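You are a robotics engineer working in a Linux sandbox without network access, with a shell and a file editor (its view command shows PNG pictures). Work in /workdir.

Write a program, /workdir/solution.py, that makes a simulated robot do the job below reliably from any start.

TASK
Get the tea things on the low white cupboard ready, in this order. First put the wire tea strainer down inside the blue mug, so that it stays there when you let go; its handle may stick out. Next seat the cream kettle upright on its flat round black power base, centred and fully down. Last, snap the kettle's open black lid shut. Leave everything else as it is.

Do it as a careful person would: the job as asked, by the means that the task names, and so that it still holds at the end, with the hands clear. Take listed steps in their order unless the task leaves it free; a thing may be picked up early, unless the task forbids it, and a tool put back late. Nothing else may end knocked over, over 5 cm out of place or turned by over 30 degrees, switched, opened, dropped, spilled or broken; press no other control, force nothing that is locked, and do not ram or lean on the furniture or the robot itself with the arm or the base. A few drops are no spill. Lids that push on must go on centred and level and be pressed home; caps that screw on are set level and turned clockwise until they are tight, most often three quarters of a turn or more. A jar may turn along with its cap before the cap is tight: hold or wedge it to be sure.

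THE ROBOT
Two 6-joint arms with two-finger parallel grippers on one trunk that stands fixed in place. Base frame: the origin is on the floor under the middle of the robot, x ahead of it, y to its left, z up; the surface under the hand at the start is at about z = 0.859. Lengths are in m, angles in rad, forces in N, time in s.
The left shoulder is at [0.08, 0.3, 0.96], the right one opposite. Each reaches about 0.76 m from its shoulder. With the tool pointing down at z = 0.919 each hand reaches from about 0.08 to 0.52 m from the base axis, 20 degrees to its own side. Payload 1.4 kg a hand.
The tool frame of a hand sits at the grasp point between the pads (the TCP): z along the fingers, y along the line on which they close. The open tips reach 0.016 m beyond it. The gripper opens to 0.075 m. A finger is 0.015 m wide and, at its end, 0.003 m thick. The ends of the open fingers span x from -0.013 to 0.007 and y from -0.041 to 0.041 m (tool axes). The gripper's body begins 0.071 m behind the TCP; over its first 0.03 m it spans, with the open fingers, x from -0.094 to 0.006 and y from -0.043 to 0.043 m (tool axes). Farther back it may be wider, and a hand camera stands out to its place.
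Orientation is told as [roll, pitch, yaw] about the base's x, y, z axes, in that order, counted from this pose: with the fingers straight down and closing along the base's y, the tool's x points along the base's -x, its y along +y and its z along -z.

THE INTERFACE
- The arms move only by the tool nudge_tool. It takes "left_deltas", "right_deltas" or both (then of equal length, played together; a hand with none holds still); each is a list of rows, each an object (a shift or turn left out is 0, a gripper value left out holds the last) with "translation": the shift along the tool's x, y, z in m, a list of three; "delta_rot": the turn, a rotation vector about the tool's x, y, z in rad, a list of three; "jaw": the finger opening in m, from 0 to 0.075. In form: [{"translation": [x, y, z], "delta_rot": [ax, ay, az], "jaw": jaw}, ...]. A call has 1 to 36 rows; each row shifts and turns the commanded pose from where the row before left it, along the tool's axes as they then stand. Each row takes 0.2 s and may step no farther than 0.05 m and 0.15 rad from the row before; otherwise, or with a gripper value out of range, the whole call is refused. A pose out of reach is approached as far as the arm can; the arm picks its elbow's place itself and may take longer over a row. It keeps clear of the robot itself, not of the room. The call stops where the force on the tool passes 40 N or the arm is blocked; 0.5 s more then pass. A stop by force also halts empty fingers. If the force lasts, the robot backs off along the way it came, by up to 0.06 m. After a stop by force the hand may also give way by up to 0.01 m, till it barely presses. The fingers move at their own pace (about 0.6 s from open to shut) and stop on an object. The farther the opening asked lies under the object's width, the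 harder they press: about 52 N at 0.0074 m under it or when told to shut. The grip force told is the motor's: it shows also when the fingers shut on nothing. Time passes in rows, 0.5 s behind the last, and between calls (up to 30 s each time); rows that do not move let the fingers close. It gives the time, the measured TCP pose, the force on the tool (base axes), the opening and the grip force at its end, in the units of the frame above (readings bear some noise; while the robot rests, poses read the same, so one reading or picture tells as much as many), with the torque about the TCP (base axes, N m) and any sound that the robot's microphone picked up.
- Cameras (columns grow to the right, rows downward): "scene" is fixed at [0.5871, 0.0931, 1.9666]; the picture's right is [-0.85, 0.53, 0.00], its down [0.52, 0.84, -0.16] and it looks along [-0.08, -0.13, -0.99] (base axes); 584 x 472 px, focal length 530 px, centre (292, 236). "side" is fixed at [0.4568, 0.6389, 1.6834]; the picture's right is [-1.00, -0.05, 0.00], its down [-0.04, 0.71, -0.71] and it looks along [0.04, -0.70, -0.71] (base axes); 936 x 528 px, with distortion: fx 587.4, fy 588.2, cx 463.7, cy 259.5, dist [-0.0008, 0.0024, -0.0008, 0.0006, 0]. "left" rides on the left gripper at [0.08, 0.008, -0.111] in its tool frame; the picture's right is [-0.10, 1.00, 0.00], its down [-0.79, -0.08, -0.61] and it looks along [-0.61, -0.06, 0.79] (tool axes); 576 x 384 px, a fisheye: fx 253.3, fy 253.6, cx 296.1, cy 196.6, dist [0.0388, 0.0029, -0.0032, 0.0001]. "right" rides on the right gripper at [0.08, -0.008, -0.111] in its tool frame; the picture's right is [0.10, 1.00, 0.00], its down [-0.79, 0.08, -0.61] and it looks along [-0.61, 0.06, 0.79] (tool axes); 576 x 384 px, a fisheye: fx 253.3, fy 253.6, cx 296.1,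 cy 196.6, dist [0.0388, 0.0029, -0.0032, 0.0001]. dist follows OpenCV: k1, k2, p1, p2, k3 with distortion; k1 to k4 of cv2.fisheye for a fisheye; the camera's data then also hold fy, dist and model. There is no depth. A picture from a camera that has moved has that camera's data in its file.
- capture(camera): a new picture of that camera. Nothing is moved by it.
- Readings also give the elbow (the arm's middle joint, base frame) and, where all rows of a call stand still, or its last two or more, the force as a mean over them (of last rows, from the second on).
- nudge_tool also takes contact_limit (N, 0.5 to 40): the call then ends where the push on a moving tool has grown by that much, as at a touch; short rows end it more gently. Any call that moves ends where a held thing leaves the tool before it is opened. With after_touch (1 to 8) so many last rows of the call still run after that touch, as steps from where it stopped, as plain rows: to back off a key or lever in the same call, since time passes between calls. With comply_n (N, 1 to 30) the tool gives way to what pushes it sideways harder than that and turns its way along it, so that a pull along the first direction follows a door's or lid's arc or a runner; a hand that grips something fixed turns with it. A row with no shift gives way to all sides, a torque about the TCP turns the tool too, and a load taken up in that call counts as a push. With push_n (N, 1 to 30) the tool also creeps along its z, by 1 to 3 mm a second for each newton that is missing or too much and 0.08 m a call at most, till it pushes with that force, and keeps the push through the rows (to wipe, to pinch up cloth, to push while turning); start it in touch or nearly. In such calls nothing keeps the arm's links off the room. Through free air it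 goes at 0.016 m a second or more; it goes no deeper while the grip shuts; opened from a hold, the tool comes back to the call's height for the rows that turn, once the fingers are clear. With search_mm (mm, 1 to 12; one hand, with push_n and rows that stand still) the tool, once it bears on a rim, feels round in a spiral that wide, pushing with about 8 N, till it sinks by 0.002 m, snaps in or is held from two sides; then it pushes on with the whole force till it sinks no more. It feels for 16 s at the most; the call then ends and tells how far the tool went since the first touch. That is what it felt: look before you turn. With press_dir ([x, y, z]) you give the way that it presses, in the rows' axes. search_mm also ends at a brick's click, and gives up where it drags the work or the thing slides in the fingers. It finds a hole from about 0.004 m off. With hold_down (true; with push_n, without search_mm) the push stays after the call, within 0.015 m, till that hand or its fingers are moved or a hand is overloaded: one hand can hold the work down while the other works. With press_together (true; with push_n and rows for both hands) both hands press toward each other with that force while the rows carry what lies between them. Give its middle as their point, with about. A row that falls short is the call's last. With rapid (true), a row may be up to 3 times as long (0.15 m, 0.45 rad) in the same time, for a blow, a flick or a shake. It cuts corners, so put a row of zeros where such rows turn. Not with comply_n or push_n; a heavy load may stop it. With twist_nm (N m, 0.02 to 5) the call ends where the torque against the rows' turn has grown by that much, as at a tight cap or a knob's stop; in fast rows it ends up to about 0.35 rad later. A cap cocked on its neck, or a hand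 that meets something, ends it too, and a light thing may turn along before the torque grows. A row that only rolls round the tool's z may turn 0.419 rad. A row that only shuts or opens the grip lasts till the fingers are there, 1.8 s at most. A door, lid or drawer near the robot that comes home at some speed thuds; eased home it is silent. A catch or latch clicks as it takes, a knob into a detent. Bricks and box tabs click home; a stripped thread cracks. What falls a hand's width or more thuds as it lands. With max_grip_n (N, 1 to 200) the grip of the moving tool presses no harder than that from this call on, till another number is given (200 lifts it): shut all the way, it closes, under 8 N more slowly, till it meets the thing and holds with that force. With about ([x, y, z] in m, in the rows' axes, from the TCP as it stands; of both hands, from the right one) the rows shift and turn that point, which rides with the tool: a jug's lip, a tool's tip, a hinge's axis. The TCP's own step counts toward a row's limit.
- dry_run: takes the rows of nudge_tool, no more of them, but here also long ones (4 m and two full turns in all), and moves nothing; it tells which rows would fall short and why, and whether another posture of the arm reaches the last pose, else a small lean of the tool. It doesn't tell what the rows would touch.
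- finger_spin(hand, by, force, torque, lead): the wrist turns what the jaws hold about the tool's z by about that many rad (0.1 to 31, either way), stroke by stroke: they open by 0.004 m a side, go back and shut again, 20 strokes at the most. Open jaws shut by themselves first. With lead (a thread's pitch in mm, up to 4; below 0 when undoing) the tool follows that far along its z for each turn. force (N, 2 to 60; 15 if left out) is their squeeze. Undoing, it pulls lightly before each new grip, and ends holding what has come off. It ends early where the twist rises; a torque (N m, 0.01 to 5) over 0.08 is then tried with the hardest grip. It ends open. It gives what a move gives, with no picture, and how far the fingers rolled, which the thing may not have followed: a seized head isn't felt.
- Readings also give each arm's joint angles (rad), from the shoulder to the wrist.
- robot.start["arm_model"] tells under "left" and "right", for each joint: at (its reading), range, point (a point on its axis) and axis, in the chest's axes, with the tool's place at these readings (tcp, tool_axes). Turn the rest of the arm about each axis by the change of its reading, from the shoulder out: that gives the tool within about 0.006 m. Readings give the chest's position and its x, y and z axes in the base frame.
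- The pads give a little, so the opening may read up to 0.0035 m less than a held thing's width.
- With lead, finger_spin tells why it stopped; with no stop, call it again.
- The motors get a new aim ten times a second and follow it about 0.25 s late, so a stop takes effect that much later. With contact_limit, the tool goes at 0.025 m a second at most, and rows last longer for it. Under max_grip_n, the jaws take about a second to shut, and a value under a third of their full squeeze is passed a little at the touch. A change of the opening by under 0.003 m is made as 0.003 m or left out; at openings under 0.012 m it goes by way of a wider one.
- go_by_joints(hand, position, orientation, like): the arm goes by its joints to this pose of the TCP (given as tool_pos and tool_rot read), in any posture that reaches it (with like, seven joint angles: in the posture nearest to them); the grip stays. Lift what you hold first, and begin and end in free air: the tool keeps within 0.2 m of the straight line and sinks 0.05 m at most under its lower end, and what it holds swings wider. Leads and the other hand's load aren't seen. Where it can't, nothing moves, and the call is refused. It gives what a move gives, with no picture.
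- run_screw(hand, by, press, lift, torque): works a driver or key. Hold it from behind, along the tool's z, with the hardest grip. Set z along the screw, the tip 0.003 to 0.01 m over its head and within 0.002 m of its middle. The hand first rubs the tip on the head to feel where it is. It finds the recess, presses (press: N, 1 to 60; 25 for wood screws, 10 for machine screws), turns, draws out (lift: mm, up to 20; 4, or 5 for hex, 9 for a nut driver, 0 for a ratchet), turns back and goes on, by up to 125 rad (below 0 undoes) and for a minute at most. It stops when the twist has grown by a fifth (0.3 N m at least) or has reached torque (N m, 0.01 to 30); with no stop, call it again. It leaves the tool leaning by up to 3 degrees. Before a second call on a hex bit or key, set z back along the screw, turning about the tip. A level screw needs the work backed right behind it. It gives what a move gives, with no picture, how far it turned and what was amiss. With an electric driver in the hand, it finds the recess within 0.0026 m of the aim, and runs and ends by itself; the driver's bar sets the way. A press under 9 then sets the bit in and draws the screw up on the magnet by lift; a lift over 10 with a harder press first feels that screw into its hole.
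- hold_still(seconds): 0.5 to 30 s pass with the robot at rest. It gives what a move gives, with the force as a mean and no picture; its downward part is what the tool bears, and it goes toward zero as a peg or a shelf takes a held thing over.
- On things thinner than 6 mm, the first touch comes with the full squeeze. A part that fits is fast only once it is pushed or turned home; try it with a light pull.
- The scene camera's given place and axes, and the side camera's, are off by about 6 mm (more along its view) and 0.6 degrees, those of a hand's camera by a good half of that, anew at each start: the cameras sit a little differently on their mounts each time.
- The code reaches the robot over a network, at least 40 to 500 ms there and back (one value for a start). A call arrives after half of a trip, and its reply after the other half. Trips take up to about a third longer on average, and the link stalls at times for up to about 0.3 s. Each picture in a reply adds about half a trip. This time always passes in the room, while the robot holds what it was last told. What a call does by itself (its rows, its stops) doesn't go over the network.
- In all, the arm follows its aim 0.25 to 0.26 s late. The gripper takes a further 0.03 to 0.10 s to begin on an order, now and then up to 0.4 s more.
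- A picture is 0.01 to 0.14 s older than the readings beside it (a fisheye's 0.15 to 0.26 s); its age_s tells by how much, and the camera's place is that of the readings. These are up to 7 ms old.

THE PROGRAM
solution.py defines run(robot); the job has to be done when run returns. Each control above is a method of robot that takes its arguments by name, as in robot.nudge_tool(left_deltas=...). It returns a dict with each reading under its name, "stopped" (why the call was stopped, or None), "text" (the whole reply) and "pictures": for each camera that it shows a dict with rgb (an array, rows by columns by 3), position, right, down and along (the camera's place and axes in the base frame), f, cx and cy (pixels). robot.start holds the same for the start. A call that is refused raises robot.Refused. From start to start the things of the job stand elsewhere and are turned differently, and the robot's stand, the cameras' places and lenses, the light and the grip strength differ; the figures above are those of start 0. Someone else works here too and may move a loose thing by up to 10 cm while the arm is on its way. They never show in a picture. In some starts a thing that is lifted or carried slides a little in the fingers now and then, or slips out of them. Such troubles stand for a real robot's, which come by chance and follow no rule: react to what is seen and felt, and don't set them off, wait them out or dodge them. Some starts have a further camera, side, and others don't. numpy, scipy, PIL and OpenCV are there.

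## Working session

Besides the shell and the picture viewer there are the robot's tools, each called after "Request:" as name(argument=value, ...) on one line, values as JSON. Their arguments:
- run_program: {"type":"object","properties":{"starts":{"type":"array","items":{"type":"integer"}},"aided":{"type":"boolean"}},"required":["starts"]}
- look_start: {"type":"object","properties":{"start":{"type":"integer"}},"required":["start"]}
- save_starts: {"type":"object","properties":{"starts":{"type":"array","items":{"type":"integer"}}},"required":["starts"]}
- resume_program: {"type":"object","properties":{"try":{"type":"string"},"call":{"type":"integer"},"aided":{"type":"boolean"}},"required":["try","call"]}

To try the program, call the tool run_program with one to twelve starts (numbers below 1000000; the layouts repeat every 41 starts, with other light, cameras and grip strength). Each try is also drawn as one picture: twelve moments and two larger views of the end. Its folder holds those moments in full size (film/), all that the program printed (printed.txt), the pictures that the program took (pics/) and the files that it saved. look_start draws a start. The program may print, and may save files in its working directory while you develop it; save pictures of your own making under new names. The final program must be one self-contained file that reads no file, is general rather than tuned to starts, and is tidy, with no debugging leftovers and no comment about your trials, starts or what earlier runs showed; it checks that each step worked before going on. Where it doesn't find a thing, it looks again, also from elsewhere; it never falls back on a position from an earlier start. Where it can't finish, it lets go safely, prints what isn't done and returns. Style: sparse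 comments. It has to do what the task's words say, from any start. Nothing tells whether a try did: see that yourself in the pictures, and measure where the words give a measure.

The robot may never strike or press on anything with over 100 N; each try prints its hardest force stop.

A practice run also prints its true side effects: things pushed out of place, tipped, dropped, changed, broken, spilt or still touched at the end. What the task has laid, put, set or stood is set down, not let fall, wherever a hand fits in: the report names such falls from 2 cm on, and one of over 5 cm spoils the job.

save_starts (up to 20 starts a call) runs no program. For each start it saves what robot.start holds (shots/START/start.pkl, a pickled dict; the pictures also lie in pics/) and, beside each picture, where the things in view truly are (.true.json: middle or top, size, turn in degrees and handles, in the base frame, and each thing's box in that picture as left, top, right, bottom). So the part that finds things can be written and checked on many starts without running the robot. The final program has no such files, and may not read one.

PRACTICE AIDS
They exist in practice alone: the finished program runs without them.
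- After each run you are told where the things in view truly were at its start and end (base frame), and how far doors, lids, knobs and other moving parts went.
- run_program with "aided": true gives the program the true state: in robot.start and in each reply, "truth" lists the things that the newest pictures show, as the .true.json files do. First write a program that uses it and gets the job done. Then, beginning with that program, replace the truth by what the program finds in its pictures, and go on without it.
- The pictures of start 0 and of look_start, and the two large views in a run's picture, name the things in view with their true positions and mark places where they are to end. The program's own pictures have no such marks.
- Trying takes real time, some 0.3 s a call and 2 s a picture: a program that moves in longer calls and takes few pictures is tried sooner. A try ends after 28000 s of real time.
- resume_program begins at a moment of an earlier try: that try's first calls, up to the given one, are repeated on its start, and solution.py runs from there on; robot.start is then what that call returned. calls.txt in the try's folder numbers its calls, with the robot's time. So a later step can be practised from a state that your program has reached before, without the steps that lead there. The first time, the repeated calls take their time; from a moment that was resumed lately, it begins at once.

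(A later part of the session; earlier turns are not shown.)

```bash
cd /workdir && ls && wc -l src/*.py dev/*.py && cat dev/build.sh dev/sum.sh dev/exp10.py dev/devlib.py
```

```text
__pycache__
dev
pics
runs
shots
solution.py
src
start0
   146 src/a_kin.py
   133 src/b_world.py
   163 src/c_shapes.py
   133 src/d_picture.py
   370 src/e_sight.py
   145 src/f_body.py
   111 src/g_look.py
   219 src/h_strainer.py
   238 src/i_kettle.py
    88 src/j_lid.py
    15 src/k_job.py
    11 dev/armprobe.py
    23 dev/common.py
    17 dev/crop.py
    69 dev/devlib.py
     6 dev/ed.py
    18 dev/errmodel.py
    39 dev/exp1.py
    11 dev/exp10.py
    33 dev/exp2.py
    25 dev/exp3.py
    27 dev/exp4.py
    38 dev/exp5.py
    25 dev/exp6.py
    10 dev/exp7.py
    11 dev/exp8.py
    18 dev/exp9.py
    47 dev/fingerfit.py
    21 dev/handview.py
    13 dev/kin0.py
    41 dev/load.py
    12 dev/mont.py
    16 dev/rect.py
    54 dev/shapefit.py
   107 dev/shapefit_lib.py
    14 dev/t_agree.py
    16 dev/t_detect.py
    23 dev/t_hand.py
    15 dev/t_lid.py
    19 dev/t_plan.py
    15 dev/table.py
     7 dev/vs.py
  2562 total
#!/bin/bash
# usage: build.sh [experiment file]
cd /workdir
if [ -n "$1" ]; then cat src/[a-y]_*.py dev/devlib.py "$1" > solution.py; else python - <<'P'
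import glob
open('/workdir/solution.py','w').write('\n\n'.join(open(f).read().strip('\n')+'\n' for f in sorted(glob.glob('/workdir/src/[a-z]_*.py'))))
P
fi
python -m py_compile solution.py
#!/bin/bash
for d in /workdir/runs/$1*/; do echo "== $(basename $d)"; grep -v '^$' $d/printed.txt | grep -E 'Trying|!!|TROUBLE|DONE|latch|pinch|DOUBT|^==|Error|Trace|note' | grep -v 'heard: click$' | cut -c1-${2:-120}; done
def run(robot):
    B=Job(robot); S=B.sight
    def save(tag): pickle.dump((S.state(),B.aim,B.way,B.fitted,S.joints),open(f'state{tag}.pkl','wb')); print('==',tag,f"t{B.reply['t']:.0f}")
    try:
        B.get_ready()
        B.put_strainer_in_mug(); save('1')
        B.put_kettle_on_base(); save('2'); print(np.round(B.seating(),4))
        B.shut_lid(); save('3')
        B.stand_clear(); print('DONE',B.strainer_is_in(),B.kettle_is_seated(0.006),np.round(B.seating(),4))
    except Trouble as e: print('TROUBLE',e)
    pad()

import pickle,sys,time
sys.path.insert(0,'/workdir/dev')
from common import things_to_truth
np.set_printoptions(precision=3,suppress=True,linewidth=200)
COUNT=[0]; LOG=[]
def draw(sight,camera,pic,tag=''):
    im=(255*(pic.data['rgb']/255.)**0.7).astype('u1'); poses=sight.now(camera,pic)
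    for n in THINGS:
        if n not in poses: continue
        t=sight.in_view(pic,poses,n)[0]
        if len(t)<2: continue
        uv,nn=pic.project(np.linalg.inv(poses['camera'])@poses[n],t); d,q=pic.nearest_edges(uv,nn,t[:,9],2)
        for u,dd,qq in zip(uv,d,q): cv2.circle(im,tuple(np.round(u).astype(int)),1,(0,255,0) if qq>0.3 and abs(dd)<1.3 else (255,0,0),-1)
    im=im[::-1,::-1].copy() if pic.fisheye else im
    cv2.putText(im,f'{COUNT[0]} {tag}',(5,20),0,0.6,(255,255,0),2); cv2.imwrite(f'v{COUNT[0]:02d}.jpg',im[...,::-1])
def caller():
    f=sys._getframe(2)
    while f.f_code.co_name in ('look','take_in','check_strainer','check_kettle','_ti','seek'): f=f.f_back
    return f.f_code.co_name
def seat(B):
    if 'kettle' in B.sight.value and 'base' in B.sight.value and hasattr(B,'seating'):
        o,a,l=B.seating()
        if o<0.02: return [f'seat {o*1e3:.1f} {a*1e3:.1f} {l*57.3:.1f}']
    return []
_take_in=Watcher.take_in
def _ti(self,camera,pic):
    pre=(self.sight.state(),dict(self.sight.holder),dict(self.sight.joints),dict(self.sight.jaw),self.sight.lid,set(self.doubted))
    _take_in(self,camera,pic); COUNT[0]+=1; tag=caller(); draw(self.sight,camera,pic,tag)
    pickle.dump((camera,pic.data,pre),open(f'p{COUNT[0]:02d}.pkl','wb'))
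    if not(camera=='scene' and tag=='carry' and not self.doubted) and tag!='get_ready' or (self.doubted and COUNT[0]>1): print(COUNT[0],f"t{self.reply['t']:.0f}",camera[0],tag[:14],' '.join(f'{n[:2]}{g*100:.0f}/{s*10:.0f}' for n,(g,s) in self.verdict.items() if s>0.05 and (g<AGREES[n]+0.12 or n in self.sight.holder or (n=='base' and s<0.6))),*(['DOUBT',*self.doubted] if self.doubted else []),*[f'j{self.sight.jaw[h]*1e3:.1f} in{(self.sight.value[n][:3,3]*1e3).round().astype(int)}'+(f' z{(self.sight.where(n)[2,3]-TABLE)*1e3:.0f} W{self.weight:.1f}' if n=='kettle' else '') for n,h in self.sight.holder.items()],*seat(self))
Watcher.take_in=_ti
def tell(B,*names,camera='scene'):
    for t in B.robot.capture(camera=camera).get('truth',[]):
        if t['name'] in names and 'top' not in t: print('   TRUE',t['name'],t.get('centre'),'yaw',t.get('yaw'),'tilt',t.get('tilt'),t.get('foot_top_z'),t.get('now') or '')
_take=Arms.take
def _tk(self,r):
    _take(self,r)
    extra=[l for l in r.get('text','').split('\n') if l and not l.startswith(('t:','left_','right_','chest','truth','stops so far','left joints','right joints','taken'))]
    if r.get('stopped') or extra: print('  !!',(' | '.join(extra) or r.get('stopped'))[:110])
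Arms.take=_tk
def pad(): print((' '*70+'\n')*40+'.')

_level=Sight.ground_base
def _lv(self):
    T=self.value['base']; _level(self); U=self.value['base']; print('   level',round((T[2,3]-TABLE)*1e3,1),(T[:2,2]*57.3).round(1),round((U[2,3]-TABLE)*1e3,1),(U[:2,2]*57.3).round(1))
Sight.ground_base=_lv

def resume(cls,robot,run):
    st,aim,way,fitted,joints=pickle.load(open(f'/workdir/runs/{run}/state.pkl','rb'))[:5]
    r=dict(robot.start); 
    class R:
        Refused=robot.Refused
        def __getattr__(s,k): return getattr(robot,k)
    R.start=robot.hold_still(seconds=0.5); B=cls(R()); B.sight.restore(st); B.aim,B.way,B.fitted=aim,way,fitted
    B.doubted=set(); B.handled={'kettle'}; return B
def lid_truth(B):
    th=B.robot.capture(camera='scene').get('truth',[])
    return [(t.get('now') if t['name']!='kettle' else (t['centre'],t['yaw'],t['tilt'])) for t in th if t['name'] in('kettle lid','kettle')]

_pick=StrainerJob.pick_strainer
def _pk(self,hand,way): print('   pinch',hand,way.round(2)); return _pick(self,hand,way)
StrainerJob.pick_strainer=_pk
_cmd=Arms.command
def _cm(self,hand,q):
    r=_cmd(self,hand,q); f=sys._getframe(1)
    if f.f_code.co_name=='press_lid' and 'click' in self.reply['text']: print('   latch at',f.f_locals['force'],'reach',f.f_locals['reach'])
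    return r
Arms.command=_cm
```

```bash
cd /workdir && cat src/a_kin.py src/b_world.py src/c_shapes.py
```

```text
import cv2
import numpy as np
from scipy.spatial.transform import Rotation

TABLE = 0.86
UP = np.array([0.0, 0.0, 1.0])
SIDE = {"left": 1, "right": -1}

# ---------------------------------------------------------------- geometry


def unit(v):
    v = np.asarray(v, float)
    return v / np.maximum(np.linalg.norm(v, axis=-1, keepdims=True), 1e-9)


def turn(vector):
    return Rotation.from_rotvec(vector).as_matrix()


def turn_of(matrix):
    return Rotation.from_matrix(matrix).as_rotvec()


def heading(angle):
    angle = np.asarray(angle, float)
    return np.stack([np.cos(angle), np.sin(angle), 0 * angle], -1)


def wrap(angle):
    return (angle + np.pi) % (2 * np.pi) - np.pi


def pose(position, axes):
    position, axes = np.asarray(position, float), np.asarray(axes, float)
    T = np.zeros(np.broadcast_shapes(position.shape[:-1], axes.shape[:-2]) + (4, 4))
    T[..., :3, :3], T[..., :3, 3], T[..., 3, 3] = axes, position, 1
    return T


def place(T, points):
    return np.asarray(points, float) @ np.swapaxes(T[..., :3, :3], -1, -2) + T[..., None, :3, 3]


def spot(T, point):
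    return T[..., :3, :3] @ np.asarray(point, float) + T[..., :3, 3]


def shifted(T, vector):
    return pose(T[..., :3, 3] + vector, T[..., :3, :3])


def backed(T, distance):
    return shifted(T, -distance * T[..., :3, 2])


def standing(x, y, yaw=0.0):
    return pose([x, y, TABLE], turn(UP * yaw))


def combinations(*choices):
    return [grid.ravel() for grid in np.meshgrid(*choices, indexing="ij")]


def tool_axes(yaw, dip, roll=0.0):
    """Fingers point along the heading yaw, dip below level; with no roll the camera hangs below."""
    yaw, dip, roll = np.broadcast_arrays(yaw, dip, roll)
    c, s = np.cos(dip)[..., None], np.sin(dip)[..., None]
    z = heading(yaw) * c - UP * s
    x = -heading(yaw) * s - UP * c
    x = x * np.cos(roll)[..., None] + np.cross(z, x) * np.sin(roll)[..., None]
    return np.stack([x, np.cross(z, x), z], -1)


def between(A, B, step=0.03, angle=0.1):
    """Poses on the straight way from A (left out) to B."""
    w, d = turn_of(A[:3, :3].T @ B[:3, :3]), B[:3, 3] - A[:3, 3]
    n = max(1, int(np.ceil(max(np.linalg.norm(d) / step, np.linalg.norm(w) / angle))))
    k = np.arange(1, n + 1)[:, None] / n
    return pose(A[:3, 3] + k * d, A[:3, :3] @ turn(k * w))


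# ---------------------------------------------------------------- arm kinematics

UPPER, FORE, WRIST, ELBOW_KINK = 0.264, 0.2523, 0.074, 0.24
WRIST_IN_TOOL = np.array([-0.044, 0.0, -0.1663])
FINGERS_DOWN = np.diag([-1.0, 1.0, -1.0])
Q_LOW = np.array([-2.0, -1.53, 0.40, -1.535, -1.535, -2.059])
Q_HIGH = np.array([2.0, 2.05, 3.05, 1.535, 1.535, 2.059])


def arm_root(hand):
    return np.array([0.06, 0.3 * SIDE[hand], 0.96])


def forward(hand, q):
    """Tool pose, and shoulder, elbow, wrist pitch joint, wrist centre and wrist motor direction."""
    q = np.moveaxis(np.asarray(q, float), -1, 0)
    out, across = heading(q[0]), heading(q[0] + np.pi / 2)

    def ray(a):
        return out * np.sin(a)[..., None] + UP * np.cos(a)[..., None]

    pitch = q[1] + q[2] + q[3]
    shoulder = arm_root(hand) + 0.02 * out
    elbow = shoulder + UPPER * ray(q[1])
    knuckle = elbow + FORE * ray(q[1] + q[2] - ELBOW_KINK)
    wrist = knuckle + WRIST * ray(pitch)
    z = ray(pitch) * np.cos(q[4])[..., None] + across * np.sin(q[4])[..., None]
    x0 = ray(pitch + np.pi / 2)
    x = x0 * np.cos(q[5])[..., None] + np.cross(z, x0) * np.sin(q[5])[..., None]
    axes = np.stack([x, np.cross(z, x), z], -1)
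    return pose(wrist - axes @ WRIST_IN_TOOL, axes), (shoulder, elbow, knuckle, wrist, -x0)


def inverse(hand, T):
    """Joint angles and their least distance from a limit (below 0: out of reach)."""
    x, z = T[..., :3, 0], T[..., :3, 2]
    w = spot(T, WRIST_IN_TOOL) - arm_root(hand)
    yaw = np.arctan2(w[..., 1], w[..., 0])
    out = heading(yaw)
    pitch = np.arctan2((z * out).sum(-1), z[..., 2]) % (2 * np.pi)
    swing = np.arcsin(np.clip((z * heading(yaw + np.pi / 2)).sum(-1), -1, 1))
    x0 = out * np.cos(pitch)[..., None] - UP * np.sin(pitch)[..., None]
    roll = np.arctan2((np.cross(x0, x) * z).sum(-1), (x0 * x).sum(-1))
    r = np.hypot(w[..., 0], w[..., 1]) - 0.02 - WRIST * np.sin(pitch)
    h = w[..., 2] - WRIST * np.cos(pitch)
    bend = np.arccos(np.clip((r * r + h * h - UPPER**2 - FORE**2) / (2 * UPPER * FORE), -1, 1))
    lift = np.arctan2(r, h) - np.arctan2(FORE * np.sin(bend), UPPER + FORE * np.cos(bend))
    q = np.stack([yaw, lift, bend + ELBOW_KINK, pitch - lift - bend - ELBOW_KINK, swing, roll], -1)
    return q, np.minimum(q - Q_LOW, Q_HIGH - q).min(-1)


def read_pose(reply, hand):
    axes = Rotation.from_euler("xyz", reply[hand + "_tool_rot"]).as_matrix() @ FINGERS_DOWN
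    return pose(reply[hand + "_tool_pos"], axes)


def rows_along(start, path):
    rows = []
    for A, B in zip([start, *path[:-1]], path):
        step = np.linalg.inv(A) @ B
        rows.append({"translation": step[:3, 3].tolist(), "delta_rot": turn_of(step[:3, :3]).tolist()})
    return rows


# ---------------------------------------------------------------- keeping clear


def _hand_balls():
    balls = [(0.0, 0.0, -0.12, 0.010), (0.03, 0.0, -0.12, 0.010), (0.055, 0.0, -0.12, 0.010), (0.087, 0.0, -0.12, 0.022)]
    balls += [(x, y, -0.086, 0.019) for x in (-0.078, -0.044, -0.01) for y in (-0.028, 0.0, 0.028)]
    balls += [(-0.044, 0.0, z, 0.033) for z in (-0.115, -0.14, -0.166)]
    return np.array(balls)


HAND_BALLS = _hand_balls()
FINGER_BALLS = np.array([(-0.002, 0.002, 0.011, 0.005), (-0.004, 0.003, -0.002, 0.008), (-0.008, 0.006, -0.018, 0.011),
                         (-0.005, 0.009, -0.036, 0.012), (-0.022, 0.006, -0.036, 0.011), (-0.008, 0.012, -0.056, 0.015),
                         (-0.036, 0.01, -0.056, 0.013), (-0.06, 0.006, -0.061, 0.010), (-0.083, 0.006, -0.064, 0.010)])


def robot_balls(hand, q, jaw, load=None):
    """Centres and radii of balls round the arm, then the fingers, then what is carried."""
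    T, (shoulder, elbow, knuckle, wrist, motor) = forward(hand, q)
    arm = [(shoulder + (elbow - shoulder) * k, 0.04) for k in (0.5, 0.75, 1)]
    arm += [(elbow + (knuckle - elbow) * k, 0.045) for k in (0.17, 0.34, 0.5, 0.67, 0.84, 1)]
    arm += [((knuckle + wrist) / 2, 0.038), (wrist + 0.04 * motor, 0.037), (wrist + 0.07 * motor, 0.038)]
    finger = FINGER_BALLS + [0, jaw / 2, 0, 0]
    tool = np.vstack([HAND_BALLS, finger, finger * [1, -1, 1, 1]] + ([] if load is None else [load]))
    centres = np.concatenate([np.stack([c for c, _ in arm], -2), place(T, tool[:, :3])], -2)
    return centres, np.r_[[r for _, r in arm], tool[:, 3]]


FIRST_FINGER_BALL = 12 + len(HAND_BALLS)


def from_can(p, radius, low, high, at=(0.0, 0.0)):
    side = np.hypot(p[..., 0] - at[0], p[..., 1] - at[1]) - radius
    over = np.maximum(p[..., 2] - high, low - p[..., 2])
    return np.hypot(np.maximum(side, 0), np.maximum(over, 0)) + np.minimum(np.maximum(side, over), 0)


def from_bar(p, a, b, radius):
    a, d = np.asarray(a, float), np.subtract(b, a)
    k = np.clip((p - a) @ d / (d @ d), 0, 1)
    return np.linalg.norm(p - a - k[..., None] * d, axis=-1) - radius


def from_part(name, p):
    """Distance of points, given in a thing's own frame, from one of its parts."""
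    if name == "kettle":
        body = from_can(p, np.interp(p[..., 2], [0.05, 0.2], [0.079, 0.064]), 0, 0.2)
        spout = from_bar(p, (-0.05, 0, 0.17), (-0.07, 0, 0.19), 0.012)
        switch = from_bar(p, (0.035, -0.06, 0.024), (0.058, -0.1, 0.024), 0.016)
        return np.min([body, spout, switch], 0)
    if name == "kettle handle":
        corners = [(0.06, 0, 0.176), (0.122, 0, 0.172), (0.126, 0, 0.05), (0.07, 0, 0.04)]
        return np.min([from_bar(p, a, b, 0.013) for a, b in zip(corners, corners[1:])], 0)
    if name == "kettle lid":
        disc = from_can(p[..., [1, 2, 0]], 0.064, 0.043, 0.07, (0.0, 0.26))
        return np.minimum(disc, from_bar(p, (0.06, 0, 0.263), (0.08, 0, 0.265), 0.013))
    if name == "mug":
        return np.minimum(from_can(p, 0.04, 0, 0.095), from_bar(p, (0.062, 0, 0.035), (0.062, 0, 0.065), 0.016))
    if name == "base":
        return from_can(p, 0.09, 0, 0.026)
    if name == "strainer":
        return np.minimum(from_can(p, 0.038, -0.033, 0.002), from_bar(p, (0.04, 0, 0), (-0.134, 0, 0), 0.008))
    if name == "blender":
        body = np.minimum(from_can(p, 0.086, 0, 0.14), from_can(p, 0.075, 0, 0.385))
        dial = from_bar(p, (-0.07, 0, 0.085), (-0.082, 0, 0.085), 0.026)
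        return np.minimum(np.minimum(body, dial), from_bar(p, (0, -0.105, 0.23), (0, -0.105, 0.33), 0.02))
    raise KeyError(name)


class Room:
    """What the arms have to keep clear of; the poses of things are in the base frame."""

    def __init__(self):
        self.things = {}
        self.front, self.wall = 0.3, 0.9
        self.lid_open = True
        self.bars = []

    def distance(self, p, skip=()):
        gaps = [self.wall - p[..., 0], from_can(p, 0.04, 0, 2.0),
                np.hypot(np.maximum(p[..., 0] - 0.17, 0), np.maximum(p[..., 2] - 0.9, 0))]
        if "table" not in skip:
            gaps.append(p[..., 2] - TABLE)
        for name in ("kettle", "kettle handle", "kettle lid", "mug", "base", "strainer", "blender"):
            T = self.things.get(name.split()[0])
            if T is not None and name not in skip and (self.lid_open or name != "kettle lid"):
                gaps.append(from_part(name, (p - T[:3, 3]) @ T[:3, :3]))
        gaps += [from_bar(p, *bar) for bar in self.bars]
        return np.min(gaps, 0)

    def clearance(self, hand, q, jaw, load=None, touch=(), skip=()):
        """Least gap round the arm; fingers and load may meet the parts in touch, everything those in skip."""
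        centres, radii = robot_balls(hand, q, jaw, load)
        n = FIRST_FINGER_BALL
        arm = self.distance(centres[..., :n, :], skip) - radii[:n]
        tips = self.distance(centres[..., n:, :], (*skip, *touch)) - radii[n:]
        gap = np.minimum(arm.min(-1), tips.min(-1))
        # A load is kept over the cupboard.
        return gap if load is None else np.minimum(gap, centres[..., -len(load), 0] - self.front)


def joint_line(a, b, step=0.04):
    n = max(1, int(np.ceil(np.abs(b - a).max() / step)))
    return a + (b - a) * np.arange(1, n + 1)[:, None] / n


def find_way(gap, start, goal, rng, want=0.03):
    """Joint path with the best blend of shortness and room; gap(q) tells the room at each posture."""
    ends = gap(np.stack([start, goal]))

    def rate(stops):
        path = np.vstack([joint_line(a, b) for a, b in zip([start, *stops], [*stops, goal])])
        away = np.stack([np.abs(path - start).max(1), np.abs(path - goal).max(1)], 1)
        need = np.minimum(want, (np.minimum(ends, want) - 0.003 + 0.05 * away).min(1))
        short = np.maximum(need - gap(path), 0).max()
        return 0.04 * len(path) + 400 * short, short, path

    best, stops = rate([]), []
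    for attempt in range(700):
        if best[1] == 0 and (not stops or attempt > 120):
            break
        if stops and attempt % 3:
            trial = [s + rng.normal(0, rng.choice([0.05, 0.2]), 6) for s in stops]
        else:
            shares = np.sort(rng.uniform(0.1, 0.9, rng.integers(1, 3)))
            trial = [start + k * (goal - start) + rng.normal(0, 0.4, 6) for k in shares]
        trial = [np.clip(s, Q_LOW + 0.08, Q_HIGH - 0.08) for s in trial]
        rated = rate(trial)
        if rated[0] < best[0]:
            best, stops = rated, trial
    return best[2] if best[1] < 0.4 * want else None


# ---------------------------------------------------------------- outlines
# An outline is a table of edge points: place, tangent, outward direction and kind.
# A thing's frame stands on the surface with x toward its handle; the strainer's lies in its ring, x away from the handle.

DARK, BLUE, CREAM, WIRE, STEP = range(5)
X_AXIS, Y_AXIS = np.eye(3)[:2]
HINGE = np.array([0.062, 0.0, 0.199])
LID_OPEN, LID_AJAR = 1.43, 0.05
SEAT, MUG_FLOOR, MUG_HEIGHT = 0.0165, 0.007, 0.095
CUPBOARD_FRONT, CUPBOARD_BACK = -0.1936, 0.27


def edges(points, along, outward, kind, keep=True):
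    n = len(points)
    table = np.hstack([points, np.broadcast_to(along, (n, 3)), np.broadcast_to(outward, (n, 3)), np.full((n, 1), kind)])
    return table[np.broadcast_to(keep, n)]


def moved_edges(T, table):
    axes = T[:3, :3].T
    return np.hstack([place(T, table[:, :3]), table[:, 3:6] @ axes, table[:, 6:9] @ axes, table[:, 9:]])


def circle(radius, z, n=40):
    a = (np.arange(n) + 0.5) * 2 * np.pi / n
    return heading(a) * radius + UP * z, heading(a + np.pi / 2), heading(a)


def line(a, b, outward, kind, n):
    a, d = np.asarray(a, float), np.subtract(b, a)
    return edges(a + d * ((np.arange(n) + 0.5) / n)[:, None], unit(d), outward, kind)


def facing(eye, points, normals):
    return (unit(eye - points) * normals).sum(1)


def flanks(eye, heights, radii, kind, n):
    z = np.linspace(heights[0] + 0.01, heights[-1] - 0.012, n)
    r = np.interp(z, heights, radii)
    slope = (np.interp(z + 1e-3, heights, radii) - r)[:, None] / 1e-3
    c = (r + slope[:, 0] * (eye[2] - z)) / max(np.hypot(eye[0], eye[1]), 1e-6)
    outs = [heading(np.arctan2(eye[1], eye[0]) + s * np.arccos(np.clip(c, -1, 1))) for s in (1, -1)]
    return [edges(o * r[:, None] + UP * z[:, None], o * slope + UP, o - UP * slope, kind, np.abs(c) < 0.9) for o in outs]


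def tube(eye, path, radius, kind):
    middle = np.insert(np.array(path, float), 1, 0, axis=1)
    along = unit(np.gradient(middle, axis=0))
    across = np.cross(along, unit(eye - middle))
    keep = np.linalg.norm(across, axis=1) > 0.4
    return [edges(middle + s * radius * unit(across), along, s * unit(across), kind, keep) for s in (1, -1)]


def lid_pose(angle):
    return pose(HINGE, turn(Y_AXIS * angle)) @ pose([-0.06, 0, 0], np.eye(3))


def lid_outline(eye, angle):
    """The lid as a lens that is cut off straight at the spout."""
    T, half = lid_pose(angle), np.array([0.0587, 0.0587, 0.0085])
    eye = spot(np.linalg.inv(T), eye)
    view = unit(eye / half)
    u = unit(np.cross(view, [0.3, 0.2, 1]))
    _, along, out = circle(1, 0, 36)
    basis = np.stack([u, np.cross(view, u), view])
    along, out = along @ basis, out @ basis
    keep = (out[:, 0] > -0.68) & ((out[:, 0] < 0.85) | (np.abs(out[:, 2]) > 0.5))
    if angle < 0.5:
        keep &= out[:, :2] @ unit(eye)[:2] < 0.1
    parts = [edges(out * half + [0, 0, 0.001], unit(along * half), unit(out / half), DARK, keep)]
    if angle > 0.5 and abs(unit(eye)[2]) > 0.5:
        parts.append(line((-0.042, -0.035, 0.002), (-0.042, 0.035, 0.002), -X_AXIS, DARK, 7))
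    return moved_edges(T, np.vstack(parts))


def kettle_outline(eye, lid, on_base):
    p, t, o = circle(0.078, 0.0, 56)
    front = facing(eye, p, o)
    parts = [edges(p, t, -UP, DARK, (front > 0.15) & (not on_base)),
             edges(circle(0.0787, 0.0137, 56)[0], t, 0.3 * UP - o, DARK, front > (-0.07 if on_base else 0.15))]
    parts += flanks(eye, [0.015, 0.04, 0.08, 0.19], [0.0787, 0.077, 0.0726, 0.0594], CREAM, 12)
    if eye[2] > 0.3:
        p, t, o = circle(0.0556, 0.19)
        parts.append(edges(p, t, o, DARK, (np.abs(o[:, 0]) < 0.73) & ((facing(eye, p, o) > 0.1) | (lid > 0.5))))
    path = [(0.078, 0.177), (0.088, 0.178), (0.098, 0.178), (0.107, 0.174), (0.115, 0.167), (0.12, 0.157)]
    path += [(0.1216 + 0.0051 * k, 0.146 - 0.076 * k) for k in np.linspace(0, 1, 9)]
    path += [(0.1255, 0.061), (0.1205, 0.052), (0.112, 0.0445), (0.102, 0.041), (0.092, 0.039)]
    parts += tube(eye, path, 0.0109, DARK)
    parts.append(lid_outline(eye, lid))
    if eye[2] > 0.3:
        near, far, half, z = 0.099, 0.123, 0.0125, 0.026
        paddle = [line((near, s * half, z), (far, s * half, z), s * Y_AXIS, DARK, 3) for s in (1, -1)]
        paddle.append(line((far, -half, z), (far, half, z), X_AXIS, DARK, 3))
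        parts.append(moved_edges(pose([0, 0, 0], turn(-1.047 * UP)), np.vstack(paddle)))
    return parts


def mug_handle_outline(eye):
    table = np.vstack(tube(eye, [(0.047, 0.078), (0.055, 0.078), (0.063, 0.073), (0.069, 0.064), (0.071, 0.054),
                                 (0.069, 0.044), (0.062, 0.035), (0.052, 0.029)], 0.0065, BLUE))
    sight = table[:, None, :3] + unit(eye - table[:, None, :3]) * np.linspace(-0.12, 0.12, 41)[:, None]
    return table[from_can(sight, 0.039, 0, MUG_HEIGHT).min(1) > 0.001]


def mug_outline(eye):
    p, t, o = circle(0.036, 0.0, 28)
    front = facing(eye, p, o) > 0.15
    parts = [edges(p, t, -UP, BLUE, front), edges(circle(0.0382, 0.0922, 28)[0], t, UP, BLUE, front)]
    parts += flanks(eye, [0, 0.095], [0.0362, 0.0384], BLUE, 7)
    parts.append(mug_handle_outline(eye))
    if unit(eye)[2] > 0.8:
        parts.append(edges(circle(0.0372, 0.094, 28)[0], t, -o, DARK))
        p = circle(0.031, 0.009, 28)[0]
        at_rim = p + (eye - p) * (MUG_HEIGHT - 0.009) / (eye[2] - 0.009)
        parts.append(edges(p, t, o, DARK, np.hypot(at_rim[:, 0], at_rim[:, 1]) < 0.032))
    return parts


def base_outline(eye):
    n = 128 if np.linalg.norm(eye) < 0.4 else 64
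    p, t, o = circle(0.0894, 0.0, n)
    front = facing(eye, p, o)
    return [edges(p, t, o, DARK, front > 0), edges(circle(0.0899, 0.0186, n)[0], t, o, DARK, front <= 0)]


def strainer_outline(eye):
    near = np.linalg.norm(eye) < 0.28
    parts = [edges(*circle(0.0366, 0, 44), STEP) if near else edges(*circle(0.0338, 0, 44), WIRE)]
    for s in (1, -1):
        parts.append(line((-0.038, s * 0.0095, -0.001), (-0.055, s * 0.006, -0.001), Y_AXIS, WIRE, 6 if near else 3))
        parts.append(line((-0.055, s * 0.006, -0.001), (-0.133, s * 0.0078, -0.0015), Y_AXIS, WIRE, 13))
    p, t, o = circle(0.0075, -0.0015, 12)
    parts.append(edges(p - 0.1325 * X_AXIS, t, o, WIRE, o[:, 0] < 0))
    return parts


def blender_outline(eye):
    p, t, o = circle(0.0515, 0.148, 28)
    parts = [edges(p, t, -UP, DARK, facing(eye, p, o) > 0.15)]
    p, t, o = circle(0.0362, 0, 20)
    dial = moved_edges(pose([-0.08, 0, 0.0806], turn(-1.51 * Y_AXIS)), edges(p, t, o, DARK))
    parts.append(dial[unit(eye - dial[:, :3])[:, 0] < -0.4])
    parts.append(edges(*circle(0.0735, 0.356), DARK, eye[2] > 0.8))
    if eye[2] > 0.8:
        parts += [line((-0.085, -0.034, 0.081), (-0.085, 0.034, 0.081), -X_AXIS, DARK, 8)]
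    parts.append(line((CUPBOARD_FRONT, -0.1, -0.003), (CUPBOARD_FRONT, 0.68, -0.003), X_AXIS, WIRE, 36))
    return parts


def gripper_hulls(jaw):
    hulls = [[(x, y, z) for x in (-0.095, 0.003) for y in (-0.047, 0.047) for z in (-0.068, -0.1)]]
    finger = [(0.005, 0, 0.016), (0.005, 0.003, 0.016), (-0.008, 0, 0.016), (0.005, 0.008, -0.011),
              (0.005, 0.024, -0.05), (0.005, 0.024, -0.068), (0.005, 0, -0.068), (-0.05, 0, -0.046), (-0.05, 0.02, -0.068)]
    hulls += [[(x, s * (jaw / 2 + y), z) for x, y, z in finger] for s in (1, -1)]
    return [np.array(h) for h in hulls]


def outline(name, eye, lid, on_base=False):
    """The edges of a thing as seen from eye, a point in the thing's own frame."""
    if name == "kettle":
        return np.vstack(kettle_outline(eye, lid, on_base))
    return np.vstack({"mug": mug_outline, "base": base_outline, "blender": blender_outline, "strainer": strainer_outline}[name](eye))
```

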